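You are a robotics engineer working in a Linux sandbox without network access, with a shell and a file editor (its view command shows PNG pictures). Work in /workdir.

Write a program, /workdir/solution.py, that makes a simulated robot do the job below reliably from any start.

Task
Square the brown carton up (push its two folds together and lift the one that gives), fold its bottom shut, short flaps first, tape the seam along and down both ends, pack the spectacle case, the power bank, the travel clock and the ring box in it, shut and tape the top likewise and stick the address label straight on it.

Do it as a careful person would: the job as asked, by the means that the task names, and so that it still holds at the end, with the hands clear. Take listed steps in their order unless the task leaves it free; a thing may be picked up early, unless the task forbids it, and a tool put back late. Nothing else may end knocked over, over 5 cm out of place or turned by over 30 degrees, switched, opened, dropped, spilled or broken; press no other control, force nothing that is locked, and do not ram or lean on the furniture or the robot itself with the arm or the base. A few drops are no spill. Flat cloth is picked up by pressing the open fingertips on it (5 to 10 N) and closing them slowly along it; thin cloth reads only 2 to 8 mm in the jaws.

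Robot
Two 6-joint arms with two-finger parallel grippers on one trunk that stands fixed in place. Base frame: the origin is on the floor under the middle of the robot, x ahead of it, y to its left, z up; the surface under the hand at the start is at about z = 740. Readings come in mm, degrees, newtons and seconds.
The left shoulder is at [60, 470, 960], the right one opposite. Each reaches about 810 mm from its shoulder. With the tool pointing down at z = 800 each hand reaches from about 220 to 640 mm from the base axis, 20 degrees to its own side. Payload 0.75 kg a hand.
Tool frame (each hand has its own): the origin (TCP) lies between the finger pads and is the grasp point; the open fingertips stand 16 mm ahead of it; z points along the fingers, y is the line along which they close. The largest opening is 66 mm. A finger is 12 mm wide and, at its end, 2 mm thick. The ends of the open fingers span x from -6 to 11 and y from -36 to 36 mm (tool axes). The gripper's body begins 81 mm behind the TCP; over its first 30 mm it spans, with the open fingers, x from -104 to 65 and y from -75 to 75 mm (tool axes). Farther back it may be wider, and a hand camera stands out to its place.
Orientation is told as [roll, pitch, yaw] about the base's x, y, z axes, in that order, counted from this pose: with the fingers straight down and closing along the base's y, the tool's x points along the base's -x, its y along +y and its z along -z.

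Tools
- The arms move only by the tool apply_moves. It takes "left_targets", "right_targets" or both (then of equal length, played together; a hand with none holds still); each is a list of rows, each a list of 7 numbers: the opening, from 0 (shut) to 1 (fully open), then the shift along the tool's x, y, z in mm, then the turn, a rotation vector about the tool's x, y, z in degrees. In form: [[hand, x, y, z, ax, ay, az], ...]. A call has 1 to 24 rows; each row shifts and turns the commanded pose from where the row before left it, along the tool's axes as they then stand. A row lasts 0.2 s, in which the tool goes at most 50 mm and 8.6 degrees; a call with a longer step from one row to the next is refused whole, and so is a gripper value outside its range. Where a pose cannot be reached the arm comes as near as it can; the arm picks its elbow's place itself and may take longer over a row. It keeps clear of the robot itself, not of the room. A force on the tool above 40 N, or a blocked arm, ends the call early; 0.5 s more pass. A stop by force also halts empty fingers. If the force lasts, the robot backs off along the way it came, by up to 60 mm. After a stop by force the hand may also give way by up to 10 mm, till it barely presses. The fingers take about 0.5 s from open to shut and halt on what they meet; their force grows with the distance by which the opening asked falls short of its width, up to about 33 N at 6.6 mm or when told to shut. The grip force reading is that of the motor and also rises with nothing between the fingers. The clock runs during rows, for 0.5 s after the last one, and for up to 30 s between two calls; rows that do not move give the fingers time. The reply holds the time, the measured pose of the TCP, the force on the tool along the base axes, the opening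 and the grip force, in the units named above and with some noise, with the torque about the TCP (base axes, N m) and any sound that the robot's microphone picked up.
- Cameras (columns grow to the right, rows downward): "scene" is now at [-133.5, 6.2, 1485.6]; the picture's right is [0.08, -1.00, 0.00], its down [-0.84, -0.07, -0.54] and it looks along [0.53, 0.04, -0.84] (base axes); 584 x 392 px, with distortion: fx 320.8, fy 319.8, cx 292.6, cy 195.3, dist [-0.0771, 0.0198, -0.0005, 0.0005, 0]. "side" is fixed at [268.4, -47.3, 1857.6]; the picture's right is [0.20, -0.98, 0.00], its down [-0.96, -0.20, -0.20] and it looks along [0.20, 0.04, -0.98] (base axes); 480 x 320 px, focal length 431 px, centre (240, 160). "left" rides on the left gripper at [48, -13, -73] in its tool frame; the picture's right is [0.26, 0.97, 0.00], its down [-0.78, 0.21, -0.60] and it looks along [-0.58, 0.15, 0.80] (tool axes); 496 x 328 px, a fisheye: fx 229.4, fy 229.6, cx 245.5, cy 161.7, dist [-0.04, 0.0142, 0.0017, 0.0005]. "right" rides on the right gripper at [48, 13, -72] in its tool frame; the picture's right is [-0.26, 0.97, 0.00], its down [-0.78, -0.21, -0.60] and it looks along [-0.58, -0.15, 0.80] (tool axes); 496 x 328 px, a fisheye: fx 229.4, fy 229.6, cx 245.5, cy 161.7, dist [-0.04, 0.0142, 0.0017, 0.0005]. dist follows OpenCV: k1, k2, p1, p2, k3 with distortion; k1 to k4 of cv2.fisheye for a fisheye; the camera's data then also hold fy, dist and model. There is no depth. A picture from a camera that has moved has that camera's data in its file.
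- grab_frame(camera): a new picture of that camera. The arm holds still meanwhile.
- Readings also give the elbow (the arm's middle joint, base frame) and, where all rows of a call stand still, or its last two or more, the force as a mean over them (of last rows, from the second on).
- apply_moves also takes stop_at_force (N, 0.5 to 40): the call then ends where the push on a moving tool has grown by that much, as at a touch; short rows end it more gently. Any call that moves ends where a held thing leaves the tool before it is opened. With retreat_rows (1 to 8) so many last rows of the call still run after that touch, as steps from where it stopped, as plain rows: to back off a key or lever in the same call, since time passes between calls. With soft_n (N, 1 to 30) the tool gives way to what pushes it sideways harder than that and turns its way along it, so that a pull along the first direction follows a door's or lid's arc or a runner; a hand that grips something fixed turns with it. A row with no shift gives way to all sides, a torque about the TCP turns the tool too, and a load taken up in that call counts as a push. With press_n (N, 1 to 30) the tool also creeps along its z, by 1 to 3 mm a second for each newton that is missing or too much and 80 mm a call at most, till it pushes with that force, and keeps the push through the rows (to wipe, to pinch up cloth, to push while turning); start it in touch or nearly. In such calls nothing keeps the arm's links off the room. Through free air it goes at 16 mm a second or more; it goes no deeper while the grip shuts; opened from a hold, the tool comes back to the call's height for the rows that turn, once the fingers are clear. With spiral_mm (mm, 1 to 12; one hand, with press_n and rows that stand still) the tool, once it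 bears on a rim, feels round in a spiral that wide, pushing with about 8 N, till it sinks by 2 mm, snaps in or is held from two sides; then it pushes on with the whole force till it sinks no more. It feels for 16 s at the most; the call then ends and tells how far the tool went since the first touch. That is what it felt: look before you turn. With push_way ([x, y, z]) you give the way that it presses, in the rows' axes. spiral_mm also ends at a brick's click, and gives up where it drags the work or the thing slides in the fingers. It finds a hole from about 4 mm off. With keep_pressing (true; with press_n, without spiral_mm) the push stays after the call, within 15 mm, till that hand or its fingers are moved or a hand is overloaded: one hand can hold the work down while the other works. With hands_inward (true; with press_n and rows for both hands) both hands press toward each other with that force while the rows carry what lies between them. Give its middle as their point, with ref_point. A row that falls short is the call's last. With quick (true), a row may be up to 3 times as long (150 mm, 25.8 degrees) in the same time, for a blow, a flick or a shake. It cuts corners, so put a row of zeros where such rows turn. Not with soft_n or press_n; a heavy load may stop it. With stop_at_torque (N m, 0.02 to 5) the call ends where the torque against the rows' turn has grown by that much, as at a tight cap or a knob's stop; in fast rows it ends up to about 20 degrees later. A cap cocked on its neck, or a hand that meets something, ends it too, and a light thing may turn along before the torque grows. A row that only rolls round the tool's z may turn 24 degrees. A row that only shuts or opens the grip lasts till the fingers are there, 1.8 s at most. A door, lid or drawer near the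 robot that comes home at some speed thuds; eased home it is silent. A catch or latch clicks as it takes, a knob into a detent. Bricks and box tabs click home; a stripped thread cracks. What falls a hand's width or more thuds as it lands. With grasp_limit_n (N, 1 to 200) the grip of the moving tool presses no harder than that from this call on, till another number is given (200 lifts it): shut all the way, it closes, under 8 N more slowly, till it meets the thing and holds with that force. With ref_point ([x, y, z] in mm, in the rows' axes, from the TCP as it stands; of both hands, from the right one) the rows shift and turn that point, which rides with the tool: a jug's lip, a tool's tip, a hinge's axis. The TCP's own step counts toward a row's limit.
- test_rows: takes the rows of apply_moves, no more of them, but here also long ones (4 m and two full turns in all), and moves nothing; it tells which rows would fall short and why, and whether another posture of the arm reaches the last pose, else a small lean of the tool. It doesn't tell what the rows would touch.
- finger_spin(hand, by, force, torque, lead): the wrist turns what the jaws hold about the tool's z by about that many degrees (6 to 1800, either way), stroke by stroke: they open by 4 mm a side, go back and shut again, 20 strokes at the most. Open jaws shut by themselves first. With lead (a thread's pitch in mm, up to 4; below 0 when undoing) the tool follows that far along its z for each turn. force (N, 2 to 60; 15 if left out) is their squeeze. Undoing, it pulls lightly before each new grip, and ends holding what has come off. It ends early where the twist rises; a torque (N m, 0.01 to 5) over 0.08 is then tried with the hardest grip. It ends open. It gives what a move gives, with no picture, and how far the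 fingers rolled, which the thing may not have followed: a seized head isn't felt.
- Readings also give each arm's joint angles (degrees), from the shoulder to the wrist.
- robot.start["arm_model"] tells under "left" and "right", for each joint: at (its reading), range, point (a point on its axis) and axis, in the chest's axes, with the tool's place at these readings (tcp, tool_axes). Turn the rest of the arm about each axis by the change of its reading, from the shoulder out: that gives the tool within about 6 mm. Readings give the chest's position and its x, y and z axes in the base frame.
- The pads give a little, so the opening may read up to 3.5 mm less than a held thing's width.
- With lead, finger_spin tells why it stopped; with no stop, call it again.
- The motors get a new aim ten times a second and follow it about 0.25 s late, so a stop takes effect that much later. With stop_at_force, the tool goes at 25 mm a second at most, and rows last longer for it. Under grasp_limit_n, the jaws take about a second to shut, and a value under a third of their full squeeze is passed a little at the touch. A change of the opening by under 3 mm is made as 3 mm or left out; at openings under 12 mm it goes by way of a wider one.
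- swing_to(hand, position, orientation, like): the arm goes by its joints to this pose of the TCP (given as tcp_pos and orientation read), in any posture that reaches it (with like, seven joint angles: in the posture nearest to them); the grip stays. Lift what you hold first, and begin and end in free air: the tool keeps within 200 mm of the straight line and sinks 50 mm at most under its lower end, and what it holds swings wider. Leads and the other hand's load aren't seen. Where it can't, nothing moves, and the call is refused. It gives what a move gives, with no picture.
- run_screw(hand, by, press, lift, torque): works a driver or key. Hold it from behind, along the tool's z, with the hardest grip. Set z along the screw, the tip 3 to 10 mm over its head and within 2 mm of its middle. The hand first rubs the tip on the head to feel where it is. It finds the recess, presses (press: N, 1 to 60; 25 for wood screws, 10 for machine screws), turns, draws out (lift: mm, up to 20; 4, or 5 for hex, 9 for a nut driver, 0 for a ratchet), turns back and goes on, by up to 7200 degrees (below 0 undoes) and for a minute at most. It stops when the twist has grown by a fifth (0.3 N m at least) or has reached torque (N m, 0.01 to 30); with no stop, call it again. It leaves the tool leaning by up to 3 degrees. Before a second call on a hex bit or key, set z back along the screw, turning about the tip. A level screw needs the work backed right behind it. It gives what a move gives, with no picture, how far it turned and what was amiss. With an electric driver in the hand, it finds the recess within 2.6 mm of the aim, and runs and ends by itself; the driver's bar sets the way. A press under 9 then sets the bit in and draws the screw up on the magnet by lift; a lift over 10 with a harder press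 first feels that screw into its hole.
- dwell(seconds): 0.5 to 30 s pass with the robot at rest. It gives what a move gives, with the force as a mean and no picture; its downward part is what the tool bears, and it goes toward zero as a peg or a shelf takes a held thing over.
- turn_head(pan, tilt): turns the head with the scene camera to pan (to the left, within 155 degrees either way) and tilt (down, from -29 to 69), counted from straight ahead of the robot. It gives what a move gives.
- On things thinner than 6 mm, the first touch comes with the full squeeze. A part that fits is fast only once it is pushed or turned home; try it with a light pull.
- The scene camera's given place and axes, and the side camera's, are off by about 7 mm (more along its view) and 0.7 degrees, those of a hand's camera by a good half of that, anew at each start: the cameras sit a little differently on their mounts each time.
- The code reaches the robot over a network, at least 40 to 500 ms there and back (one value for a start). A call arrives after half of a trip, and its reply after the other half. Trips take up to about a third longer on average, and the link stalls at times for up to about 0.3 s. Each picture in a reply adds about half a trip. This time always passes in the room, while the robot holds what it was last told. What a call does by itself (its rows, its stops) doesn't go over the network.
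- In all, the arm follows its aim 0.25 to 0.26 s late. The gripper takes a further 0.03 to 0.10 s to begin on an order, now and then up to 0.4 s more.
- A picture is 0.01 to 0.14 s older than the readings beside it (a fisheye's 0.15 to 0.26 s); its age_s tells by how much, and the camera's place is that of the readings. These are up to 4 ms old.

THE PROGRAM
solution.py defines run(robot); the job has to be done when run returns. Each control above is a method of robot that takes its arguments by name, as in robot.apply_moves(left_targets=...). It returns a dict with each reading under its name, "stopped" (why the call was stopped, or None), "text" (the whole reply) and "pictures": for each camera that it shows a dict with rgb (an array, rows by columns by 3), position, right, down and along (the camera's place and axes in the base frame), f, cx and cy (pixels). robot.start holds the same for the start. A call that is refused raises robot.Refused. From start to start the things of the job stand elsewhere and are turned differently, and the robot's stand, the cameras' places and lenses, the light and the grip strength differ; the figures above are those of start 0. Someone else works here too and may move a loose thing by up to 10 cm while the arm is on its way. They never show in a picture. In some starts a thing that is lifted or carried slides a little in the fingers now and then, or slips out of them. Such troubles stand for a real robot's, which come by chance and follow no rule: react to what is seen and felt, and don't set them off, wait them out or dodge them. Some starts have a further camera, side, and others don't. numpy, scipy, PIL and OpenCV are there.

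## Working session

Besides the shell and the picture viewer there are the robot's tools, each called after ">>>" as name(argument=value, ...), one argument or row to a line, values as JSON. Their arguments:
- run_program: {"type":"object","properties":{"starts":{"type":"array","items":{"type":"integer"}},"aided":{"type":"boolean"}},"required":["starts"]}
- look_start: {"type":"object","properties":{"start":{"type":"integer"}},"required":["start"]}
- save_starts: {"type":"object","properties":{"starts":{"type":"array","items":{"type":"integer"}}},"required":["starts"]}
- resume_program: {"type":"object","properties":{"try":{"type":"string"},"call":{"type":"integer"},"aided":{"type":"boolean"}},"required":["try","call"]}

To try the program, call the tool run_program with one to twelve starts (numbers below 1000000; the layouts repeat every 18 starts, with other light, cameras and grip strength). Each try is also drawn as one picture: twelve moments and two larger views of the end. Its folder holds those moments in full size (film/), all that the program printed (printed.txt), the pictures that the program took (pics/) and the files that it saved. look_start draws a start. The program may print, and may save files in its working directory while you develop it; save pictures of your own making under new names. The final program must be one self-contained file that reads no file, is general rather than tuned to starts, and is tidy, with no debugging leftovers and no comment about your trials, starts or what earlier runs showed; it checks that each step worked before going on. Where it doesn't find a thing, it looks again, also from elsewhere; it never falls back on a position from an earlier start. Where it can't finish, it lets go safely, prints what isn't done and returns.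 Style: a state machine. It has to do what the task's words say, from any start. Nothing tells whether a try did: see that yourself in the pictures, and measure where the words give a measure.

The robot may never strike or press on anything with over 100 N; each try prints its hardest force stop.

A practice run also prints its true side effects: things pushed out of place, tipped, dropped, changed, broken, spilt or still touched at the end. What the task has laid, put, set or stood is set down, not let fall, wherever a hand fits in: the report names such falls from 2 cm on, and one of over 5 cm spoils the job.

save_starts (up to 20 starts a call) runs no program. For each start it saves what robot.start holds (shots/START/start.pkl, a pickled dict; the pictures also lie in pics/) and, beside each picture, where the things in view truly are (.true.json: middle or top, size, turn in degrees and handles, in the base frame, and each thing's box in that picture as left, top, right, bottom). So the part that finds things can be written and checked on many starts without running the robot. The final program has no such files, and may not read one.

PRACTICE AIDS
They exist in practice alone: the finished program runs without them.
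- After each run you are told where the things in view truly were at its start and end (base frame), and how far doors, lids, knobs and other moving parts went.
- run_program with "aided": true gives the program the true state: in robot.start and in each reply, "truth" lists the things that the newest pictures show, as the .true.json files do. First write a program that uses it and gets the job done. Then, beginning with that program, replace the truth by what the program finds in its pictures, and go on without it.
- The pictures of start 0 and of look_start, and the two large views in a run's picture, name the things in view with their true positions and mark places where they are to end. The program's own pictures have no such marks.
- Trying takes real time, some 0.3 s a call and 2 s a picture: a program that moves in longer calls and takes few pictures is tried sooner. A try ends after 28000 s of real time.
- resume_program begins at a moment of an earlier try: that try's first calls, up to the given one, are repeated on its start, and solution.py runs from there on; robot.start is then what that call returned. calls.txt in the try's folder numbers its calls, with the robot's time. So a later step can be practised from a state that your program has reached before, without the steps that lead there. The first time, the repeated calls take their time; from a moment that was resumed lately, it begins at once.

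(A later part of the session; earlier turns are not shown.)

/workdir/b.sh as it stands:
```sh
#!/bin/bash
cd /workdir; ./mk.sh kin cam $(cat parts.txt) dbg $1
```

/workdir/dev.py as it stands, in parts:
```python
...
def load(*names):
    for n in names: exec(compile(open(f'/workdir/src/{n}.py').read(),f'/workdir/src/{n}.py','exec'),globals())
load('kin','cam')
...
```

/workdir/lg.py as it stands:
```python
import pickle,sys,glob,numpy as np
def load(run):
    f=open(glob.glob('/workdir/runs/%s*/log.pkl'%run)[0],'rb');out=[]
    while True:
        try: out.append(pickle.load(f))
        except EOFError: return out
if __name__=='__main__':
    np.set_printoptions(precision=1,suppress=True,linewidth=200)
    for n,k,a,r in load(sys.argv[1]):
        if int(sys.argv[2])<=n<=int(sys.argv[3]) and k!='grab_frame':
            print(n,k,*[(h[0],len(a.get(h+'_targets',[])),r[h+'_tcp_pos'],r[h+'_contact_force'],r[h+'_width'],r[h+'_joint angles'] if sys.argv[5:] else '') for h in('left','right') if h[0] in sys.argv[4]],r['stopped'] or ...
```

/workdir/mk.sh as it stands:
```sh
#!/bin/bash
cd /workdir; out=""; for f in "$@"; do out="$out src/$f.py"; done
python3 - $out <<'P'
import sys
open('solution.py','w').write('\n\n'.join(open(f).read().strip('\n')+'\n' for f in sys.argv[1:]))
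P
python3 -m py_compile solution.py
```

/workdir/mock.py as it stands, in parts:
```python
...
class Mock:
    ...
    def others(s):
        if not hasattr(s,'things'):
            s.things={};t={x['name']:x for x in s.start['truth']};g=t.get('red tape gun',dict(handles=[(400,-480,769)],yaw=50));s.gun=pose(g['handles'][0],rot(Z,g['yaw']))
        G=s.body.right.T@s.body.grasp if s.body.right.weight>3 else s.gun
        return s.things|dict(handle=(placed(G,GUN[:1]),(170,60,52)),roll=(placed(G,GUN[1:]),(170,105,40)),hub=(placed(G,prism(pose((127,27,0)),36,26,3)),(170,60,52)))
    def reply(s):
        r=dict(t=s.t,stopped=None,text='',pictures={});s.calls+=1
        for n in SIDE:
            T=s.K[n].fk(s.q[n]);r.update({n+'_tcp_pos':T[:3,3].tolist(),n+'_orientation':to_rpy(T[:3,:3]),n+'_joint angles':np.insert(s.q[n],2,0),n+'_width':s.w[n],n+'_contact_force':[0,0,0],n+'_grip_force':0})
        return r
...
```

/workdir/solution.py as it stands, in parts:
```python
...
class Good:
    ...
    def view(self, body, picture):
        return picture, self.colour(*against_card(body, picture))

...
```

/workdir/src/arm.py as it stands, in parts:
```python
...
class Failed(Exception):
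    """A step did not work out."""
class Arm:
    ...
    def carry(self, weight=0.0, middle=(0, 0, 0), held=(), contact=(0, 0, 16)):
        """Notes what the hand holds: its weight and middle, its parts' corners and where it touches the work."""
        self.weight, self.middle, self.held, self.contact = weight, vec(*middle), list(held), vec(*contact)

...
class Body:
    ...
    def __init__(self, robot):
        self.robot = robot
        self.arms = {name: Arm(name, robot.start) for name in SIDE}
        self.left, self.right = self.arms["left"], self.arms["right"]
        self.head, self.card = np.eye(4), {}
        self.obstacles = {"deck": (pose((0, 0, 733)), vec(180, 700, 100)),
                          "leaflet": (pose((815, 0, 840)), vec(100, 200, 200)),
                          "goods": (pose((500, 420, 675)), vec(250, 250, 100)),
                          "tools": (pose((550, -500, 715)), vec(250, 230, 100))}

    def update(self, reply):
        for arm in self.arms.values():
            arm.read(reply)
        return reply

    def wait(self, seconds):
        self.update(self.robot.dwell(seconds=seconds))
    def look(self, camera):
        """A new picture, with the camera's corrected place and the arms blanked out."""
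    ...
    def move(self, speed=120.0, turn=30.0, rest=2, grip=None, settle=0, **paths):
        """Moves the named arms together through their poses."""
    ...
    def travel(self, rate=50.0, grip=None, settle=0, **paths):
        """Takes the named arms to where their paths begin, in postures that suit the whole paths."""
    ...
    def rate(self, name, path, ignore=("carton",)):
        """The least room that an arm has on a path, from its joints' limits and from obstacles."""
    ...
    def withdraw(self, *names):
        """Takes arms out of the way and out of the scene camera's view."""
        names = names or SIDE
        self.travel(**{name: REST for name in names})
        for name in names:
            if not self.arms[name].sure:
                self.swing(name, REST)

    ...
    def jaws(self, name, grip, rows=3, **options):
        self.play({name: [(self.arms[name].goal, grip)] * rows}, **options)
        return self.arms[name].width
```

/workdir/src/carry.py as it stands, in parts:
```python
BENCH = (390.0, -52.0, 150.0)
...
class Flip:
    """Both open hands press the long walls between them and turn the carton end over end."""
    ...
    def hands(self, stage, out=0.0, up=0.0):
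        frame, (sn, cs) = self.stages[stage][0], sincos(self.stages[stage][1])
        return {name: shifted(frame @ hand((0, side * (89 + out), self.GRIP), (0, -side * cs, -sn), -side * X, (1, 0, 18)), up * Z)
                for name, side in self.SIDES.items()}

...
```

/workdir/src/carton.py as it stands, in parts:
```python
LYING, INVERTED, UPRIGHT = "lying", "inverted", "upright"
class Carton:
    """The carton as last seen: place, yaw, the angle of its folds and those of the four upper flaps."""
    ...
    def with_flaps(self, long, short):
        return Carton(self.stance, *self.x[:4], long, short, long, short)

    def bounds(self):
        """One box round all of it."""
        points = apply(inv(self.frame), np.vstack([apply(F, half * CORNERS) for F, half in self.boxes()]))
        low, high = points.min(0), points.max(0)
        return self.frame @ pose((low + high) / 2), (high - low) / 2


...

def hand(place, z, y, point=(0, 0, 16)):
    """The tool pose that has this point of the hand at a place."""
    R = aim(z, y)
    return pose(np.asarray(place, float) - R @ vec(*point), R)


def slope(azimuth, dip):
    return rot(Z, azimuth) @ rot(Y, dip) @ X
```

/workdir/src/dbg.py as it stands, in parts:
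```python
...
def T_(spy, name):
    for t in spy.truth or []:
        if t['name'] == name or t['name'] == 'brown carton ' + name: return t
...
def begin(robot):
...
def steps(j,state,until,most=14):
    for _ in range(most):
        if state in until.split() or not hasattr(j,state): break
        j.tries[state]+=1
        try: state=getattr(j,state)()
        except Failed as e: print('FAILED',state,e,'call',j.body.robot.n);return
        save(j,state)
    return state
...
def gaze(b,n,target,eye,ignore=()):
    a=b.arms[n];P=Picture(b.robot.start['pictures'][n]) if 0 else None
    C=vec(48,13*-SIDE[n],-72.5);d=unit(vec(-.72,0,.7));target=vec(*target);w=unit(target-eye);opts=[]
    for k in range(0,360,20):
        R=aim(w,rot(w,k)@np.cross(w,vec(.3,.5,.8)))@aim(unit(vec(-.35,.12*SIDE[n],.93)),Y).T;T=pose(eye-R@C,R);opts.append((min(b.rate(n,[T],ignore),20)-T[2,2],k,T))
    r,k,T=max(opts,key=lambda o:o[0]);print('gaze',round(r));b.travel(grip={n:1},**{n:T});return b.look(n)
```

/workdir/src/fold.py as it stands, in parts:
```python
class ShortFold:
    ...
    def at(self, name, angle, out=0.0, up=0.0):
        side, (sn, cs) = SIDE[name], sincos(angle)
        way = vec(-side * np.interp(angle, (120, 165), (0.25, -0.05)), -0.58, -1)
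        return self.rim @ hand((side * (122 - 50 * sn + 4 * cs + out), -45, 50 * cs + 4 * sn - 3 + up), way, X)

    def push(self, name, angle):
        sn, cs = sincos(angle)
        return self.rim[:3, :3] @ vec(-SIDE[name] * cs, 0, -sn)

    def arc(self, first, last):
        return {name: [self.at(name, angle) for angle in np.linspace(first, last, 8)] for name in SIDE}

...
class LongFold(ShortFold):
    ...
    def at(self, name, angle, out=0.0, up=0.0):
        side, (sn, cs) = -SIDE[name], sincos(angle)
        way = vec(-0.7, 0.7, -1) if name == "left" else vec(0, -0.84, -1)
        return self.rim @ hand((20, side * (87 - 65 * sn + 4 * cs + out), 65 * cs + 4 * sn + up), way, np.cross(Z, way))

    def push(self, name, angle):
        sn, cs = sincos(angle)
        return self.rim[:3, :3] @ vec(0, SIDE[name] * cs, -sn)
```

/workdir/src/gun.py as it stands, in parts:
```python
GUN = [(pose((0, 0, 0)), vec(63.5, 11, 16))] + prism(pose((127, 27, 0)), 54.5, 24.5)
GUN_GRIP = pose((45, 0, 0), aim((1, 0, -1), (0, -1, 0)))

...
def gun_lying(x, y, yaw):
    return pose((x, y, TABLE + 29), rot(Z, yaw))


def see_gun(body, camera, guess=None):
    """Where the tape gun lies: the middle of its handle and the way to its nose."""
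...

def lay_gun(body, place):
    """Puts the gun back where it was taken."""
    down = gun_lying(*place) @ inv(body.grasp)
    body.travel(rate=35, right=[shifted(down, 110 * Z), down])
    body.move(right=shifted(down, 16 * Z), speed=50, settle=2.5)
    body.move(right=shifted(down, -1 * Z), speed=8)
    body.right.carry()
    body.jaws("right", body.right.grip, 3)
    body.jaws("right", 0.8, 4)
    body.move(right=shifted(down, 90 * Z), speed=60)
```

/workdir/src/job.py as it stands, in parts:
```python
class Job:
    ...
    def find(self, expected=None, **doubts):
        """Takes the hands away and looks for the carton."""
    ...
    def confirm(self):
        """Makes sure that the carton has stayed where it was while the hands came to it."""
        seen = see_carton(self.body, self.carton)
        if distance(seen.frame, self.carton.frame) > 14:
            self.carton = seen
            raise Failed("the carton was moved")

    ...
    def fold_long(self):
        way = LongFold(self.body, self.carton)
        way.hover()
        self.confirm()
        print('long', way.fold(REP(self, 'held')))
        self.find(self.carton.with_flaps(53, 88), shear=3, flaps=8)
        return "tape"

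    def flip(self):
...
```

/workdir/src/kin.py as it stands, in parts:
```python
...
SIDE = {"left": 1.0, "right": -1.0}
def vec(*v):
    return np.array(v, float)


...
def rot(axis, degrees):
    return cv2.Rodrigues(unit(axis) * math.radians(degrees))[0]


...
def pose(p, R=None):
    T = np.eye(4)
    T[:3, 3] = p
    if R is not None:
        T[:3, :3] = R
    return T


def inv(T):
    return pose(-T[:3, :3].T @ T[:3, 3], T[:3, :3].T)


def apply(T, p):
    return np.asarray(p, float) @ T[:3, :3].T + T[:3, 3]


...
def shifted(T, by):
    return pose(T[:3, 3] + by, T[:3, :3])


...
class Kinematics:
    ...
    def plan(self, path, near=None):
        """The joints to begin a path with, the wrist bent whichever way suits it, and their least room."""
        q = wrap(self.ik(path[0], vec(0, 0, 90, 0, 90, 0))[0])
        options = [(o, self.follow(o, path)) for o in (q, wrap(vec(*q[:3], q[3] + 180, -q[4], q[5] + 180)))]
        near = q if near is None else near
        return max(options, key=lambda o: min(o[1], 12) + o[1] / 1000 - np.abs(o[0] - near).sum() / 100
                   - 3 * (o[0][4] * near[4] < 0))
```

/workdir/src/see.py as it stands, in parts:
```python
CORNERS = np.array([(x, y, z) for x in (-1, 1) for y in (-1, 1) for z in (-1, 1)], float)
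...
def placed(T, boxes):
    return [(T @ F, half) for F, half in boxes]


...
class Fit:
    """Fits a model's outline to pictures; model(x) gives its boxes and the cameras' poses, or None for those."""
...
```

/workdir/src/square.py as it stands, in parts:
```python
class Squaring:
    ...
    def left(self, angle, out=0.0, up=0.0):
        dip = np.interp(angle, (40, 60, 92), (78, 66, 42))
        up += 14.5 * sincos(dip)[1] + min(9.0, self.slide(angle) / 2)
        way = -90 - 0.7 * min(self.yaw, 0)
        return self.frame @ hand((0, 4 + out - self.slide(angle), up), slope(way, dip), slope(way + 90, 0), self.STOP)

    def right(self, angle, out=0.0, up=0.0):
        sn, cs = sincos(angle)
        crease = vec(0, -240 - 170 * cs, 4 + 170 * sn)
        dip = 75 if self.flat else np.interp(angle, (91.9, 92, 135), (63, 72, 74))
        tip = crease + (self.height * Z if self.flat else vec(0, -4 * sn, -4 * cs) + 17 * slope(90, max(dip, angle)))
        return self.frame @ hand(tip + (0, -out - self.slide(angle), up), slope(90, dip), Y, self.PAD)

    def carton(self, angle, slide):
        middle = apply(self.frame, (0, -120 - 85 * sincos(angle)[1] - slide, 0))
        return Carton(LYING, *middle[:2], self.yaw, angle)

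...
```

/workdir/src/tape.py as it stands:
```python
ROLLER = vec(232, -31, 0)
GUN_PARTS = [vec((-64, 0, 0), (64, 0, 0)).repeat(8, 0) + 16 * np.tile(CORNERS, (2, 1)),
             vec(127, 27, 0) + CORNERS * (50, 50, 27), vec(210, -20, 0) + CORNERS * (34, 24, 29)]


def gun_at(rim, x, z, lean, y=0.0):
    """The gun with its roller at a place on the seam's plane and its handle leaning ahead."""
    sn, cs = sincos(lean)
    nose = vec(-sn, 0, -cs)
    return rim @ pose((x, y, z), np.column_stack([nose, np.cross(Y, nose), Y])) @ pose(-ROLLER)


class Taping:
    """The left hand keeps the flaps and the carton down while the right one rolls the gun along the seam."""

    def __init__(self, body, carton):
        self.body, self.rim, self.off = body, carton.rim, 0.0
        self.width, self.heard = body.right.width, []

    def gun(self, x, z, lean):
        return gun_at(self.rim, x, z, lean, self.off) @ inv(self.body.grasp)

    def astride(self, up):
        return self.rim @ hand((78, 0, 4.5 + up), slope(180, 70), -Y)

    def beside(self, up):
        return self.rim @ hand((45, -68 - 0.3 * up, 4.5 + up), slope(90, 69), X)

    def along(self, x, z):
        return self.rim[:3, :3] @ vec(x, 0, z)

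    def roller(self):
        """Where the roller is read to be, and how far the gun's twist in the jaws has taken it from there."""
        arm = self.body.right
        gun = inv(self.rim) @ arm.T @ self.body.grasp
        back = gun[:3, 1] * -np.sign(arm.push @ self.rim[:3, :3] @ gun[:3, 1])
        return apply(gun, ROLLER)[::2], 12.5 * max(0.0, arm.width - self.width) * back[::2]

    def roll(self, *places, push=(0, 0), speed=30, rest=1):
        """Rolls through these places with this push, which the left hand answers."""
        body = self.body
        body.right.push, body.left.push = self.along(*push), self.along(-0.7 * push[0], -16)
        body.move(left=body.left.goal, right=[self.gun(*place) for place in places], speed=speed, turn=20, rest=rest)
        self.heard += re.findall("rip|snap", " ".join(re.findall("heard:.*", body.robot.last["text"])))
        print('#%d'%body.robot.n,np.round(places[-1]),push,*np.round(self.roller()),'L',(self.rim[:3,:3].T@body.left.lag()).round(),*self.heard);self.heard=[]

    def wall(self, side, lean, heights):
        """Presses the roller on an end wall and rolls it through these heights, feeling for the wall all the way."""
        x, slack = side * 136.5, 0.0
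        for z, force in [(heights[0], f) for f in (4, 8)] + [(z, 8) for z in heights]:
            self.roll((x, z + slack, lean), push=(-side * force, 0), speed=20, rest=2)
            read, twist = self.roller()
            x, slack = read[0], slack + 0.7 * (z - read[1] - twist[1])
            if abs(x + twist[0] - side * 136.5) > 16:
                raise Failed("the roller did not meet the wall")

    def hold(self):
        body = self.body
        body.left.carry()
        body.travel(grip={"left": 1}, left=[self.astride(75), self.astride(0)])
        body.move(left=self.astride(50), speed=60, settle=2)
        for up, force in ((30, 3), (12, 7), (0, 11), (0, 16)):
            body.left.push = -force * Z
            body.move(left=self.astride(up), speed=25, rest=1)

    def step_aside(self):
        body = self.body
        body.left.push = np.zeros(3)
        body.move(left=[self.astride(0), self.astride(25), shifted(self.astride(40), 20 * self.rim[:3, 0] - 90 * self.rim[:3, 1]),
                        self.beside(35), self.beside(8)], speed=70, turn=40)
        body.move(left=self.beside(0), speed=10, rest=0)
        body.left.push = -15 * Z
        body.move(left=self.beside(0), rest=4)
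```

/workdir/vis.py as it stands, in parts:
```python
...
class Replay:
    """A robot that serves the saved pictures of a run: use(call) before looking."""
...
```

View /workdir/v/m.png

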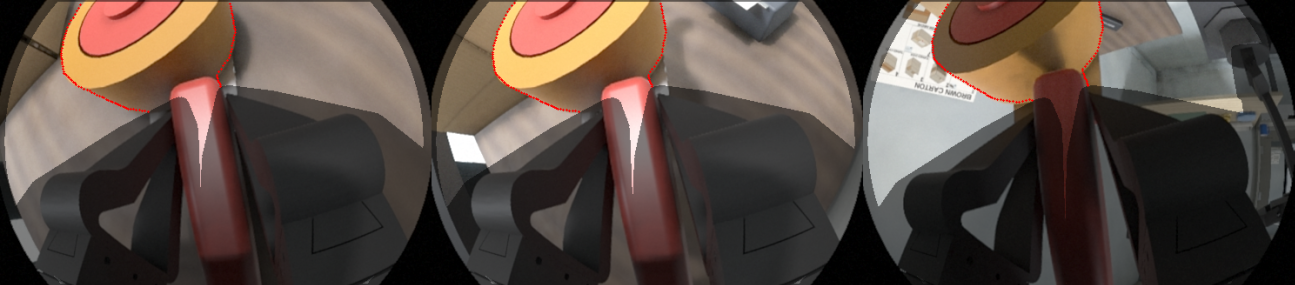

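```bash
cd /workdir; python3 - <<'EOF'
def sub(f,a,b):
    s=open('/workdir/src/'+f).read();assert a in s,(f,a);open('/workdir/src/'+f,'w').write(s.replace(a,b))
sub('arm.py','''            arm.read(reply)
        return reply
''','''            arm.read(reply)
        self.heard += re.findall(r"\\w+", " ".join(re.findall("^heard:(.*)", reply["text"], re.M)))
        return reply
''')
sub('arm.py','self.head, self.card = np.eye(4), {}','self.head, self.card, self.heard = np.eye(4), {}, []')
s=open('/workdir/src/gun.py').read()
s=s[:s.index('def lay_gun')]+'''def hold_gun(arm, grasp):
    arm.grasp = grasp
    arm.carry(4, apply(grasp, (105, 8, 0)), [apply(grasp, part) for part in GUN_PARTS], apply(grasp, ROLLER))


def has_gun(arm):
    return arm.grip == 0 and 18 < arm.width < 27


def take_gun(body):
    """Grips the gun by its handle, lifts it and tells where it lay."""
    arm, place = body.right, see_gun(body, "scene")
    grip = gun_lying(*place) @ GUN_GRIP
    arm.carry()
    body.travel(grip={"right": 1}, right=[shifted(grip, 90 * Z), grip])
    for height, limit in ((90, 25), (45, 10)):
        body.move(right=shifted(grip, height * Z), speed=60)
        seen = see_gun(body, "right", place)
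        if np.linalg.norm(seen - place) > limit:
            raise Failed("the tape gun was moved")
        place, grip = seen, gun_lying(*seen) @ GUN_GRIP
    body.move(right=grip, speed=30, settle=1.5)
    body.jaws("right", 0, 6)
    if has_gun(arm):
        hold_gun(arm, inv(GUN_GRIP))
        body.move(right=shifted(grip, 30 * Z), speed=25, rest=4)
    if has_gun(arm):
        body.move(right=shifted(grip, 120 * Z), speed=50)
    return place


def lay_gun(body, place):
    """Puts the gun back where it was taken."""
    arm = body.right
    body.travel(rate=35, right=[shifted(gun_lying(*place), by * Z) @ inv(arm.grasp) for by in (110, 0)])
    hold_gun(arm, see_held(body, arm, gun_view, GUN))
    down = gun_lying(*place) @ inv(arm.grasp)
    body.move(right=shifted(down, 16 * Z), speed=50, settle=2.5)
    body.move(right=shifted(down, -2 * Z), speed=8)
    arm.carry()
    body.jaws("right", arm.grip, 3)
    body.jaws("right", 0.8, 4)
    body.move(right=shifted(down, 90 * Z), speed=60)
'''
s=s.replace('''GUN_GRIP =''','''GUN_PARTS = [vec((-64, 0, 0), (64, 0, 0)).repeat(8, 0) + 16 * np.tile(CORNERS, (2, 1)),
             vec(127, 27, 0) + CORNERS * (50, 50, 27), vec(210, -20, 0) + CORNERS * (34, 24, 29)]
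ROLLER = vec(232, -31, 0)
GUN_GRIP =''',1)
open('/workdir/src/gun.py','w').write(s)
s=open('/workdir/src/carton.py').read()
s=s.replace('''def hand(place''','''def see_held(body, arm, view, boxes):
    """How a thing sits in the jaws, in which it may have slid or turned."""
    held, arm.held = arm.held, []
    views = [view(body, body.look(arm.name))]
    arm.held = held

    def seat(x):
        return pose((x[0], 0, x[1]), rot(Y, x[2])) @ arm.grasp

    fit = Fit(lambda x: (placed(arm.T @ seat(x), boxes), None), views, (0, 0, 0), (4, 4, 4), (24, 12, 6, 3))
    print('  seat', fit.x.round(1), '%.2f/%d' % (fit.share, fit.agreed))
    return seat(fit.x) if fit.share > 0.4 else arm.grasp


def hand(place''')
open('/workdir/src/carton.py','w').write(s)
s=open('/workdir/src/tape.py').read()
s=s[s.index('def gun_at'):s.index('class Taping')]+'''class Taping:
    """The left hand keeps the flaps and the carton down while the right one rolls the gun along the seam."""

    WALL = 136.5
    COURSE = ((-180, -25, -10), (-150, -52, -20), (-136, 4, -20), (-113, 10, 5), (120, 13, 12), (134, 1, 60),
              (136, -54, 60), (165, -52, 30), (190, 60, 16))

    def __init__(self, body, carton):
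        self.body, self.carton, self.rim, self.width = body, carton, carton.rim, body.right.width

    def gun(self, x, z, lean):
        return gun_at(self.rim, x, z, lean) @ inv(self.body.right.grasp)

    def astride(self, up):
        return self.rim @ hand((78, 0, 4.5 + up), slope(180, 70), -Y)

    def beside(self, up):
        return self.rim @ hand((45, -68 - 0.3 * up, 4.5 + up), slope(90, 69), X)

    def along(self, x, z):
        return self.rim[:3, :3] @ vec(x, 0, z)

    def hover(self):
        body = self.body
        body.left.carry()
        body.travel(rate=35, right=[self.gun(*place) for place in self.COURSE])
        hold_gun(body.right, see_held(body, body.right, gun_view, GUN))
        self.width = body.right.width
        body.travel(grip={"left": 1}, left=[self.astride(75), self.astride(0)])

    def hold(self):
        body = self.body
        body.move(left=self.astride(50), speed=60, settle=2)
        for up, force in ((30, 3), (12, 7), (0, 11), (0, 16)):
            body.left.push = -force * Z
            body.move(left=self.astride(up), speed=25, rest=1)

    def step_aside(self):
        body = self.body
        body.left.push = np.zeros(3)
        between = shifted(self.astride(40), self.rim[:3, :3] @ (20, -90, 0))
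        body.move(left=[self.astride(0), self.astride(25), between, self.beside(35), self.beside(8)], speed=70, turn=40)
        body.move(left=self.beside(0), speed=10, rest=0)
        body.left.push = -15 * Z
        body.move(left=self.beside(0), rest=4)

    def roller(self):
        """Where the roller is read to be, and how far the gun's twist in the jaws has taken it from there."""
        arm = self.body.right
        gun = inv(self.rim) @ arm.T @ arm.grasp
        back = gun[:3, 1] * -np.sign(arm.push @ self.rim[:3, :3] @ gun[:3, 1])
        return apply(gun, ROLLER)[::2], 12.5 * max(0.0, arm.width - self.width) * back[::2]

    def roll(self, *places, push=(0, 0), speed=30, rest=1):
        """Rolls through these places with this push, which the left hand answers."""
        body = self.body
        body.right.push, body.left.push = self.along(*push), self.along(-0.7 * push[0], -16)
        body.move(left=body.left.goal, right=[self.gun(*place) for place in places], speed=speed, turn=20, rest=rest)
        print('#%d'%body.robot.n,np.round(places[-1]).astype(int),*np.round(self.roller()).astype(int),*body.heard[self.__dict__.get('n',0):]);self.n=len(body.heard)
        if not has_gun(body.right):
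            raise Failed("the tape gun slipped out of the hand")

    def wall(self, side, stages):
        """Presses the roller on an end wall and rolls it through these heights and leans, feeling for the wall."""
        x, slack = side * self.WALL, 0.0
        for (z, lean), force in [(stages[0], 4)] + [(stage, 8) for stage in stages[:1] + stages]:
            self.roll((x, z + slack, lean), push=(-side * force, 0), speed=20, rest=2)
            read, twist = self.roller()
            x, slack = read[0], slack + 0.7 * (z - read[1] - twist[1])
            if "snap" in self.body.heard:
                return
            if abs(x + twist[0] - side * self.WALL) > 16:
                raise Failed("the roller did not meet the wall")

    def climb(self):
        """Takes the roller from the first wall over the edge onto the flaps."""
        x = -113
        self.roll((-136, 4, -20), speed=20)
        self.roll((-131, 12, -12), (-121, 13, 0), (x, 10, 5), speed=20)
        for _ in range(3):
            if self.roller()[0][0] < -116:
                x += -112 - self.roller()[0][0]
                self.roll((x, 10, 5), speed=20, rest=2)
        if self.roller()[0][0] > -116:
            self.roll((x, 12, 5), push=(0, -10), rest=3)
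        if self.body.right.push[2] == 0 or self.roller()[0][0] < -122:
            raise Failed("the roller did not get over the edge")

    def tape(self):
        body = self.body
        body.heard.clear()
        self.hold()
        self.roll((-150, -52, -20), speed=40)
        self.roll((-137, -52, -20), speed=15)
        self.wall(-1, [(z, -20) for z in (-54, -30, -14, -3)])
        self.climb()
        self.roll((-20, 13, 8), push=(0.5, -10))
        self.step_aside()
        self.roll((120, 13, 12), push=(0, -10), rest=2)
        self.roll((121, 13, 25), speed=15)
        self.roll((130, 10, 45), (134, 1, 60), (132, -7, 60), speed=20)
        self.wall(1, [(z, 60) for z in (-8, -22, -38, -54)] + [(-54, lean) for lean in (50, 43, 39, 36)])
        self.roll((165, -52, 30))
        self.roll((185, -30, 18), (190, 60, 16))
        body.left.push = np.zeros(3)
        body.move(left=[self.beside(0), self.beside(60)], speed=50)
'''
open('/workdir/src/tape.py','w').write(s)
sub('job.py','''        return "tape"
''','''        return "take_gun"

    def take_gun(self):
        self.gun = take_gun(self.body)
        return "tape"

    def tape(self):
        way = Taping(self.body, self.carton)
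        way.hover()
        self.confirm()
        way.tape()
        self.carton = self.carton.with_flaps(90, 90)
        self.body.obstacles["carton"] = self.carton.bounds()
        self.body.withdraw("left")
        return "lay_gun"

    def lay_gun(self):
        lay_gun(self.body, self.gun)
        self.find()
        return "flip" if self.carton.stance == INVERTED else "label"
''')
EOF
sed -i 's/s.body.right.T@s.body.grasp/s.body.right.T@s.body.right.grasp/; s/s.w\[n\]=max(66\*r\[0\],getattr(s,.held.,2.5))/s.w[n]=max(66*r[0],s.between(n))/' mock.py
python3 - <<'EOF'
s=open('/workdir/mock.py').read()
s=s.replace('''    def reply(s):''','''    def between(s,n):
        p=s.cmd[n][:3,3]
        if n=='right' and hasattr(s,'gun') and (s.body.right.weight>3 or np.linalg.norm(p-apply(s.gun,(45,0,0)))<25): return 21.3
        return getattr(s,'held',2.5) if n=='left' else 2.5
    def reply(s):''')
open('/workdir/mock.py','w').write(s)
EOF
cat > src/e39.py <<'EOF'
def run(robot):
    j,s=begin(robot);b=j.body;c=j.carton
    if steps(j,'take_gun','label')!='label': return
    gaze(b,'right',apply(c.rim,(-124,0,-25)),apply(c.rim,(-250,0,110)))
    t=T_(b.robot,'address label') or dict(centre=(725,-362,815),yaw=-100);print(t);F=pose(t['centre'],rot(Z,t['yaw']))
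    for e in((-200,0,60),(-120,-120,10),(-60,0,190)): gaze(b,'right',F[:3,3],F[:3,3]+e)
EOF
./b.sh e39; python3 mock.py 084_start12 540 | grep -v '^#' | tail -22
```

```text
resumed 084_start12/k_tape_540.pkl 0.8
  gun scene [ 457.  -447.8   49.8] 1.00/52
  gun right [ 456.4 -446.9   50. ] 1.00/134
  gun right [ 456.4 -446.9   50. ] 0.99/136
== tape call 554 t1310 2 ([353, 62, 742], -79, 0)
  seat [ 0.1  0.7 -0.3] 1.00/75
  see 386 -61 149 90 1.00/63
== lay_gun call 604 t1420 2 ([353, 62, 742], -79, 0)
  seat [-0.1 -0.1  0. ] 0.68/51
  see 386 -61 149 90 1.00/103
== label call 618 t1451 2 ([353, 62, 742], -79, 0)
gaze 19
{'name': 'address label', 'centre': [725.0, -362.0, 815.0], 'size': [76.0, 114.0, 0.0], 'yaw': -100.0, 'tilt': 0, 'foot_top_z': [814.0, 816.0], 'box': [436, 131, 460, 153]}
gaze 21
gaze -1
gaze 21
mock done t=1488 calls=99
```

```bash
cd /workdir; sed -i 's/(-120,-120,10)/(-130,-130,50)/' src/e39.py; ./b.sh e39
```

```text
(no output)
```

>>> resume_program(
  try="084_start12",
  call=540,
  aided=true,
)

```text
start 12: the program ran to its end; ended at 1526 s after 91 calls; force stops 0; side effects: none; picture: runs/085_start12/film.png
truly, at the start (base frame, mm): brown carton middle [353.0, 62.0, 742.0], turned -79.0 degrees; spectacle case middle [350.0, 266.0, 757.0], turned -17.0 degrees; brown carton inside top [309.0, 54.0, 828.0], turned -79.0 degrees; power bank middle [438.0, 388.0, 751.0], turned -66.0 degrees; travel clock middle [487.0, 261.0, 753.0], turned 83.0 degrees; ring box middle [609.0, 309.0, 757.0], turned 79.0 degrees; address label middle [725.0, -362.0, 815.0], turned -100.0 degrees; brown carton back bottom flap middle [293.0, -122.0, 752.0], turned to 0.0 degrees (shut 90.0, open 0.0); brown carton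 front bottom flap middle [261.0, 45.0, 742.0], turned to 0.0 degrees (shut 90.0, open 0.0); brown carton back wall middle [385.0, -105.0, 752.0], turned to 178.0 degrees (shut 90.0, open 0.0); brown carton left bottom flap middle [258.0, 80.0, 749.0], turned to 0.0 degrees (shut 90.0, open 0.0); brown carton left wall middle [347.0, 97.0, 749.0], turned to 2.0 degrees (shut 90.0, open 0.0); brown carton back top flap middle [477.0, -87.0, 752.0], turned to 0.0 degrees (shut 90.0, open 0.0); brown carton front top flap middle [445.0, 80.0, 742.0], turned to 0.0 degrees (shut 90.0, open 0.0); brown carton left top flap middle [435.0, 113.0, 749.0], turned to 0.0 degrees (shut 90.0, open 0.0); red tape gun middle [503.0, -365.0, 769.0], turned 50.0 degrees
truly, at the end (base frame, mm): brown carton middle [336.0, -134.0, 792.0], turned 149.0 degrees; spectacle case middle [377.0, -53.0, 762.0], turned -123.0 degrees; brown carton inside top [381.0, -60.0, 748.0], turned 149.0 degrees; power bank middle [441.0, -93.0, 758.0], turned 149.0 degrees; travel clock middle [321.0, -22.0, 760.0], turned -121.0 degrees; ring box middle [379.0, -56.0, 796.0], turned 60.0 degrees; address label middle [725.0, -362.0, 815.0], turned -100.0 degrees; label feeder middle [751.0, -366.0, 777.0], turned -100.0 degrees; red tape gun middle [504.0, -361.0, 769.0], turned 50.0 degrees; brown carton left wall middle [485.0, -123.0, 792.0], turned to 89.9 degrees (shut 90.0, open 0.0); brown carton left top flap middle [448.0, -101.0, 839.0], turned to 89.9 degrees (shut 90.0, open 0.0); carton leaflet middle [819.0, -35.0, 873.0], turned -87.0 degrees; brown carton left bottom flap middle [448.0, -101.0, 745.0], turned to 89.7 degrees (shut 90.0, open 0.0); brown carton front top flap middle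 [358.0, -97.0, 843.0], turned to 90.1 degrees (shut 90.0, open 0.0)
truly, parts that move: brown carton back bottom flap turns from 90 (shut) to 0 (open) degrees: 0 at the start, 0 to 90.1 on the way, 90 at the end; brown carton front bottom flap turns from 90 (shut) to 0 (open) degrees: 0 at the start, 0 to 90.1 on the way, 90 at the end; brown carton back wall turns from 90 (shut) to 0 (open) degrees: 178 at the start, 90.1 to 178 on the way, 90.1 at the end; brown carton left bottom flap turns from 90 (shut) to 0 (open) degrees: 0 at the start, 0 to 89.8 on the way, 89.7 at the end; brown carton left wall turns from 90 (shut) to 0 (open) degrees: 2 at the start, 2 to 89.9 on the way, 89.9 at the end; brown carton back top flap turns from 90 (shut) to 0 (open) degrees: 0 at the start, -0.5 to 90.4 on the way, 90.2 at the end; brown carton front top flap turns from 90 (shut) to 0 (open) degrees: 0 at the start, 0 to 90.4 on the way, 90.1 at the end; brown carton left top flap turns from 90 (shut) to 0 (open) degrees: 0 at the start, -0.6 to 143.7 on the way, 89.9 at the end
resumed 084_start12/k_tape_540.pkl 0.4
  gun scene [ 465.6 -442.4   49.7] 0.85/44
  gun right [ 464.  -439.3   50.6] 0.46/59
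  gun right [ 463.9 -439.9   50.8] 0.48/64
== tape call 555 t1321 89.9 ([336, -134, 792], 149, 90)
  seat [ 0.4  1.8 -1.2] 0.68/38
  see 384 -62 148 90 0.77/49
#571 [-150  -52  -20] [-148  -52] [0 0]
#572 [-137  -52  -20] [-137  -57] [0 0]
#573 [-136  -54  -20] [-133  -56] [0 0] rip
#574 [-133  -52  -20] [-120  -56] [-13  -5]
#575 [-120  -48  -20] [-117  -52] [-20  -7]
#576 [-117  -20  -20] [-112  -27] [-31 -11] snap rip
#577 [-136    4  -20] [-134    3] [0 0]
#579 [-113   10    5] [-121   12] [0 0]
#580 [-104   10    5] [-102   14] [0 0] snap rip
#581 [-104   12    5] [-103   13] [0 0]
#582 [-20  13   8] [-20  14] [0 0] rip rip rip
#588 [120  13  12] [127   8] [0 0] rip rip rip
#589 [121  13  25] [124  13] [0 0]
#591 [132  -7  60] [135  -7] [0 0]
#592 [136  -8  60] [133  -8] [0 0]
#593 [165 -52  30] [168 -55] [0 0]
#594 [190  60  16] [193  56] [0 0]
== lay_gun call 598 t1439 89.9 ([336, -134, 792], 149, 90)
   !! heard: snap
  seat [ 2.3  2.2 -0.7] 0.61/46
  see 386 -61 149 90 0.74/76
== label call 613 t1477  ([336, -134, 792], 149, 90)
gaze 19
{'name': 'address label', 'centre': [725.0, -362.0, 815.0], 'size': [76.0, 114.0, 0.0], 'yaw': -100.0, 'tilt': 0, 'foot_top_z': [814.0, 816.0]}
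gaze 21
gaze 21
gaze 21
```

```bash
cd /workdir; cat > a1.py <<'EOF'
from vis import *
for run,ck,rng in (('085','084',range(568,583)),('080','074',range(235,250))):
  r=Replay(run,ck);c=r.j.carton
  for l in r.log:
    if l[0] in rng and l[1]=='apply_moves':
        r.b.update(l[3]) if hasattr(r.b,'heard') else 0;a=r.b.right;G=inv(c.rim)@a.T@inv(GUN_GRIP)
        print(l[0],apply(G,ROLLER).round(),'lean %.1f'%math.degrees(math.atan2(-G[0,0],-G[2,0])),'w',l[3]['right_width'],l[3]['right_grip_force'],'F',(vec(*l[3]['right_contact_force'])@c.rim[:3,:3]).round(),re.findall('heard:.*',l[3]['text']))
r=Replay('085','084');print([os.path.basename(f)[:-4] for f in r.files])
g=lambda f:(255*(cv2.imread(f)/255.)**.7).astype('uint8')
sc=cv2.resize(g(r.files[6])[110:230,230:412],(496,328),interpolation=cv2.INTER_CUBIC)
cv2.imwrite('v/m.png',cv2.resize(np.vstack([np.hstack([sc,g(r.files[7]),g(r.files[5])]),np.hstack([g(f) for f in r.files[8:11]])]),None,fx=.87,fy=.87,interpolation=cv2.INTER_AREA))
EOF
python3 a1.py
```

```text
568 [-178.   10.  -26.] lean -10.3 w 21.8 26.9 F [-3. -3. -4.] []
569 [-178.   10.  -26.] lean -10.3 w 21.8 27.0 F [-2. -2. -4.] []
570 [-178.   10.  -26.] lean -10.3 w 21.8 26.7 F [-1. -2. -4.] []
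571 [-148.   16.  -51.] lean -20.2 w 21.8 27.0 F [15. 15. -6.] []
572 [-138.   17.  -55.] lean -20.2 w 21.8 26.8 F [-17. -16.  -6.] []
573 [-134.   16.  -55.] lean -20.4 w 21.8 26.8 F [-7. -3. -4.] ['heard: rip']
574 [-122.   14.  -54.] lean -20.9 w 22.9 26.7 F [-1.  3. -8.] []
575 [-118.   13.  -51.] lean -19.8 w 23.5 27.0 F [-9. -4. -6.] []
576 [-113.   16.  -25.] lean -19.8 w 24.4 27.5 F [-16. -11.  -2.] ['heard: snap, rip']
577 [-135.   14.    4.] lean -20.4 w 21.8 26.7 F [16. 14. -8.] []
578 [-124.   14.   11.] lean 2.2 w 21.8 26.9 F [-12. -14.  -1.] []
579 [-122.   13.   13.] lean 5.9 w 21.8 27.3 F [-11. -14.   1.] []
580 [-102.    9.   16.] lean 4.7 w 21.8 27.0 F [-1. -3. -0.] ['heard: snap, rip']
581 [-103.   12.   15.] lean 4.6 w 21.8 27.6 F [1. 2. 1.] []
582 [-20.  11.  16.] lean 7.7 w 21.8 26.7 F [ -5. -13.   7.] ['heard: rip, rip, rip']
235 [-145.    1.  -54.] lean -20.0 w 21.8 26.8 F [-18. -19.  -0.] []
236 [-137.    1.  -57.] lean -20.2 w 21.8 27.2 F [-20. -20.  -0.] []
237 [-134.    1.  -57.] lean -20.2 w 21.8 26.4 F [-5. -2. -6.] []
238 [-123.    0.  -55.] lean -20.4 w 22.6 27.2 F [ 0.  4. -8.] []
239 [-120.   -0.  -55.] lean -20.0 w 23.2 27.1 F [-19. -13.   1.] []
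240 [-119.    4.  -28.] lean -19.3 w 23.2 27.4 F [-9. -1. -6.] ['heard: rip']
241 [-118.    4.   -7.] lean -18.9 w 23.5 27.0 F [  2.  11. -12.] ['heard: rip']
242 [-116.    2.    9.] lean -19.4 w 23.5 26.9 F [-9. -3. -1.] []
243 [-136.    1.    4.] lean -20.2 w 21.8 27.0 F [ 18.  18. -13.] ['heard: rip']
244 [-123.    0.   11.] lean 2.0 w 21.8 26.8 F [-12. -18.   4.] []
245 [-119.   -0.   13.] lean 5.6 w 21.8 27.4 F [-10. -15.   4.] []
246 [-107.   -2.   13.] lean 4.9 w 21.8 26.4 F [-3. -4.  0.] []
247 [-106.    2.   13.] lean 4.9 w 21.8 27.4 F [ 3.  7. -2.] []
248 [-21.  -0.  13.] lean 7.8 w 21.8 27.5 F [ -4. -14.   9.] ['heard: rip, rip, rip']
249 [-20.   0.  14.] lean 7.8 w 21.8 27.1 F [ -3. -10.   7.] []
['608_scene', '613_right', '616_right', '627_right', '629_scene', '671_right', '680_scene', '685_right', '690_right', '695_right', '699_right']
```

View /workdir/v/m.png

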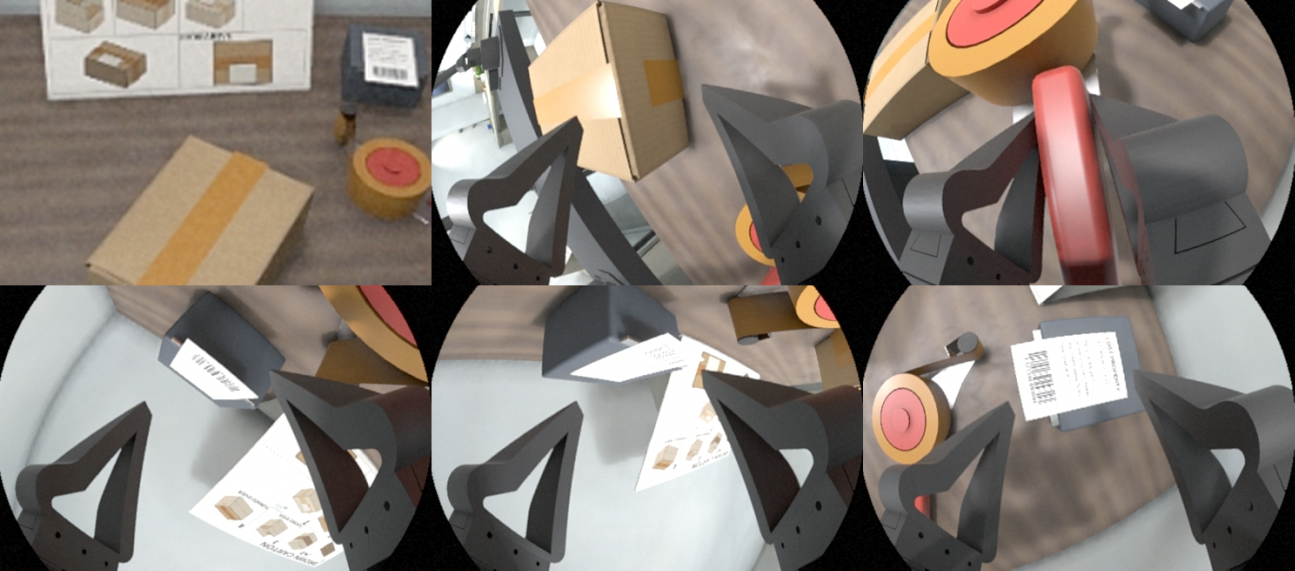

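```bash
cd /workdir; python3 - <<'EOF'
def sub(f,a,b):
    s=open('/workdir/src/'+f).read();assert a in s,(f,a);open('/workdir/src/'+f,'w').write(s.replace(a,b))
sub('tape.py','''            if "snap" in self.body.heard:
''','''            if lean < stages[0][1] and self.body.heard[-1:] == ["snap"]:
''')
sub('tape.py','for z in (-54, -30, -14, -3)]','for z in (-54, -48, -42, -36, -30, -22, -14, -3)]')
EOF
cat > src/e40.py <<'EOF'
def run(robot):
    j,s=begin(robot);b=j.body;c=j.carton
    if steps(j,s,'label')!='label': return
    gaze(b,'right',apply(c.rim,(-124,0,-35)),apply(c.rim,(-270,0,90)));b.withdraw()
    gaze(b,'left',apply(c.rim,(124,0,-35)),apply(c.rim,(250,-40,110)))
EOF
sed -i 's/def restore(j,c):\n//' src/dbg.py; ./b.sh e40; python3 mock.py 085_start12 555 | grep -v '^#' | tail -8
```

```text
resumed 085_start12/k_tape_555.pkl 0.4
  seat [ 0.1  0.7 -0.3] 0.99/79
  see 386 -61 149 90 1.00/63
FAILED tape the roller did not meet the wall call 570
mock done t=1350 calls=17
```

>>> resume_program(
  try="085_start12",
  call=555,
)

```text
start 12: the program ran to its end; ended at 1377 s after 26 calls; force stops 0; side effects: parcel back top is still touched; parcel front top is still touched; parcel gun is still touched; picture: runs/086_start12/film.png
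truly, at the start (base frame, mm): brown carton middle [353.0, 62.0, 742.0], turned -79.0 degrees; spectacle case middle [350.0, 266.0, 757.0], turned -17.0 degrees; brown carton inside top [309.0, 54.0, 828.0], turned -79.0 degrees; power bank middle [438.0, 388.0, 751.0], turned -66.0 degrees; travel clock middle [487.0, 261.0, 753.0], turned 83.0 degrees; ring box middle [609.0, 309.0, 757.0], turned 79.0 degrees; address label middle [725.0, -362.0, 815.0], turned -100.0 degrees; brown carton back bottom flap middle [293.0, -122.0, 752.0], turned to 0.0 degrees (shut 90.0, open 0.0); brown carton front bottom flap middle [261.0, 45.0, 742.0], turned to 0.0 degrees (shut 90.0, open 0.0); brown carton back wall middle [385.0, -105.0, 752.0], turned to 178.0 degrees (shut 90.0, open 0.0); brown carton left bottom flap middle [258.0, 80.0, 749.0], turned to 0.0 degrees (shut 90.0, open 0.0); brown carton left wall middle [347.0, 97.0, 749.0], turned to 2.0 degrees (shut 90.0, open 0.0); brown carton back top flap middle [477.0, -87.0, 752.0], turned to 0.0 degrees (shut 90.0, open 0.0); brown carton front top flap middle [445.0, 80.0, 742.0], turned to 0.0 degrees (shut 90.0, open 0.0); brown carton left top flap middle [435.0, 113.0, 749.0], turned to 0.0 degrees (shut 90.0, open 0.0); red tape gun middle [503.0, -365.0, 769.0], turned 50.0 degrees
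truly, at the end (base frame, mm): brown carton middle [336.0, -134.0, 792.0], turned 149.0 degrees; power bank middle [441.0, -93.0, 758.0], turned 149.0 degrees; ring box middle [378.0, -56.0, 796.0], turned 60.0 degrees; address label middle [725.0, -362.0, 815.0], turned -100.0 degrees; brown carton right top flap middle [314.0, -19.0, 839.0], turned to 90.0 degrees (shut 90.0, open 0.0); red tape gun middle [528.0, -150.0, 985.0], turned 161.0 degrees; brown carton right wall middle [277.0, 4.0, 792.0], turned to 89.9 degrees (shut 90.0, open 0.0); brown carton front top flap middle [358.0, -97.0, 843.0], turned to 89.7 degrees (shut 90.0, open 0.0); brown carton back top flap middle [404.0, -23.0, 843.0], turned to 90.3 degrees (shut 90.0, open 0.0); brown carton back wall middle [426.0, 14.0, 792.0], turned to 90.1 degrees (shut 90.0, open 0.0); brown carton left top flap middle [448.0, -101.0, 839.0], turned to 90.0 degrees (shut 90.0, open 0.0); brown carton left wall middle [485.0, -123.0, 792.0], turned to 89.9 degrees (shut 90.0, open 0.0); carton leaflet middle [819.0, -35.0, 873.0], turned -87.0 degrees; label feeder middle [751.0, -366.0, 777.0], turned -100.0 degrees
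truly, parts that move: brown carton back bottom flap turns from 90 (shut) to 0 (open) degrees: 0 at the start, 0 to 90 on the way, 90 at the end; brown carton front bottom flap turns from 90 (shut) to 0 (open) degrees: 0 at the start, 0 to 0 on the way, 0 at the end; brown carton back wall turns from 90 (shut) to 0 (open) degrees: 178 at the start, 90.1 to 178 on the way, 90.1 at the end; brown carton left bottom flap turns from 90 (shut) to 0 (open) degrees: 0 at the start, 0 to 89.8 on the way, 89.7 at the end; brown carton left wall turns from 90 (shut) to 0 (open) degrees: 2 at the start, 2 to 89.9 on the way, 89.9 at the end; brown carton back top flap turns from 90 (shut) to 0 (open) degrees: 0 at the start, 0 to 90.3 on the way, 90.3 at the end; brown carton front top flap turns from 90 (shut) to 0 (open) degrees: 0 at the start, 0 to 89.9 on the way, 89.7 at the end; brown carton left top flap turns from 90 (shut) to 0 (open) degrees: 0 at the start, 0 to 90 on the way, 90 at the end
resumed 085_start12/k_tape_555.pkl 0.6
  seat [-0.1  1.4 -1.1] 0.67/38
  see 383 -62 148 90 0.81/52
#570 [-150  -52  -20] [-149  -53] [0 0]
#571 [-137  -52  -20] [-137  -57] [0 0]
#572 [-136  -54  -20] [-133  -57] [0 0] rip
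#573 [-133  -52  -20] [-121  -56] [-13  -5]
#574 [-121  -47  -20] [-117  -50] [-20  -7]
#575 [-117  -38  -20] [-113  -44] [-27 -10]
#576 [-113  -28  -20] [-109  -35] [-37 -13]
#577 [-109  -18  -20] [-107  -26] [-40 -14]
#578 [-107  -10  -20] [-105  -17] [-44 -15]
#579 [-105    0  -20] [-103   -8] [-47 -16]
#580 [-103   10  -20] [-101    1] [-51 -17]
   !! heard: snap
#581 [-101   22  -20] [-74  30] [0 0] snap
FAILED tape the roller did not meet the wall call 581
```

```bash
cd /workdir; cat > a1.py <<'EOF'
from vis import *
r=Replay('085','084');b=r.b;b.obstacles.pop('carton');a=b.right
for st in (INVERTED,UPRIGHT):
  for d in ((0,0,0),(12,-8,0),(-12,8,0),(0,0,5),(0,0,-5)):
    c=Carton(st,*(vec(*BENCH)+d));out=[]
    for l in (-20,-32,-38,-44):
        C=((-165,-25,l/2),(-148,-52,l),(-120,-52,l),(-120,4,l),(-113,10,5),(120,13,12),(134,1,60),(136,-54,60),(165,-52,30),(190,60,16))
        P=[gun_at(c.rim,*p)@GUN_GRIP for p in C];out.append((round(a.kin.plan(P[:5])[1]),round(b.rate('right',P))))
    print(st,d,out)
EOF
python3 a1.py; ls runs/081*/pics/*.png | xargs -n1 basename | tr '\n' ' '
```

```text
inverted (0, 0, 0) [(27, 27), (5, 5), (-8, -8), (-20, -20)]
inverted (12, -8, 0) [(19, 19), (-4, -4), (-18, -18), (-30, -30)]
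inverted (-12, 8, 0) [(35, 32), (14, 14), (2, 2), (-9, -9)]
inverted (0, 0, 5) [(5, 5), (-23, -23), (-37, -37), (-50, -50)]
inverted (0, 0, -5) [(39, 26), (28, 26), (22, 22), (12, 12)]
upright (0, 0, 0) [(30, 26), (17, 17), (7, 7), (-8, -8)]
upright (12, -8, 0) [(28, 28), (13, 13), (-2, -2), (-19, -19)]
upright (-12, 8, 0) [(32, 24), (20, 20), (12, 12), (1, 1)]
upright (0, 0, 5) [(23, 23), (-4, -4), (-22, -22), (-39, -39)]
upright (0, 0, -5) [(36, 20), (25, 20), (19, 19), (12, 12)]
349_scene.png 359_scene.png 370_scene.png 374_left.png 378_left.png 382_left.png 386_left.png 
```

```bash
cd /workdir; cat > a1.py <<'EOF'
from vis import *
import io,contextlib
r=Replay('085','084');b=r.b;b.obstacles.pop('carton');R=b.right;l=-38
def rooms(B):
  out={}
  for st in (INVERTED,UPRIGHT):
    c=Carton(st,*B);o=[]
    C=((-160,-25,-25),(-146,-52,l),(-124,-52,l),(-124,4,l),(-113,10,5),(120,13,12),(134,1,60),(128,-54,60),(165,-52,30),(190,60,16))
    hold_gun(R,inv(GUN_GRIP));w=Taping(b,c);P=[w.gun(*p) for p in C];R.carry()
    o+=[b.rate('right',P[:5]),b.rate('right',P),b.rate('left',[w.astride(75),w.astride(0),w.beside(35),w.beside(0)])]
    for K in (ShortFold,LongFold):
        w=K(b,c);arc=w.arc(0,w.STAGES[-1][0]);o.append(min(b.rate(n,[w.at(n,-10,18,55)]+arc[n]) for n in SIDE))
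    if st==INVERTED:
        w=Flip(b,c);ps=[w.hands(0,25,40)]+[w.hands(s) for s in range(9)];o.append(min(b.rate(n,[p[n] for p in ps]) for n in SIDE))
    out[st]=np.round(o).astype(int)
  return out
for B in ((390,-52,150),(385,-52,145),(385,-52,142),(385,-45,145),(385,-60,145),(378,-52,145),(392,-52,143)): print(B,*rooms(B).values())
EOF
python3 a1.py
```

```text
(390, -52, 150) [-7 -7 35 10 21 -7] [ 8  8 30 15  8]
(385, -52, 145) [24 24 33 24 20 -7] [21 21 28 18  5]
(385, -52, 142) [30 22 31 26 20 -5] [25 16 27 20  6]
(385, -45, 145) [24 24 34 26 20 -7] [20 19 29 20  6]
(385, -60, 145) [25 25 31 22 20 -7] [21 21 27 16  5]
(378, -52, 145) [26 26 34 25 20 -7] [22 20 29 19  5]
(392, -52, 143) [26 24 29 25 20 -3] [22 18 26 19  6]
```

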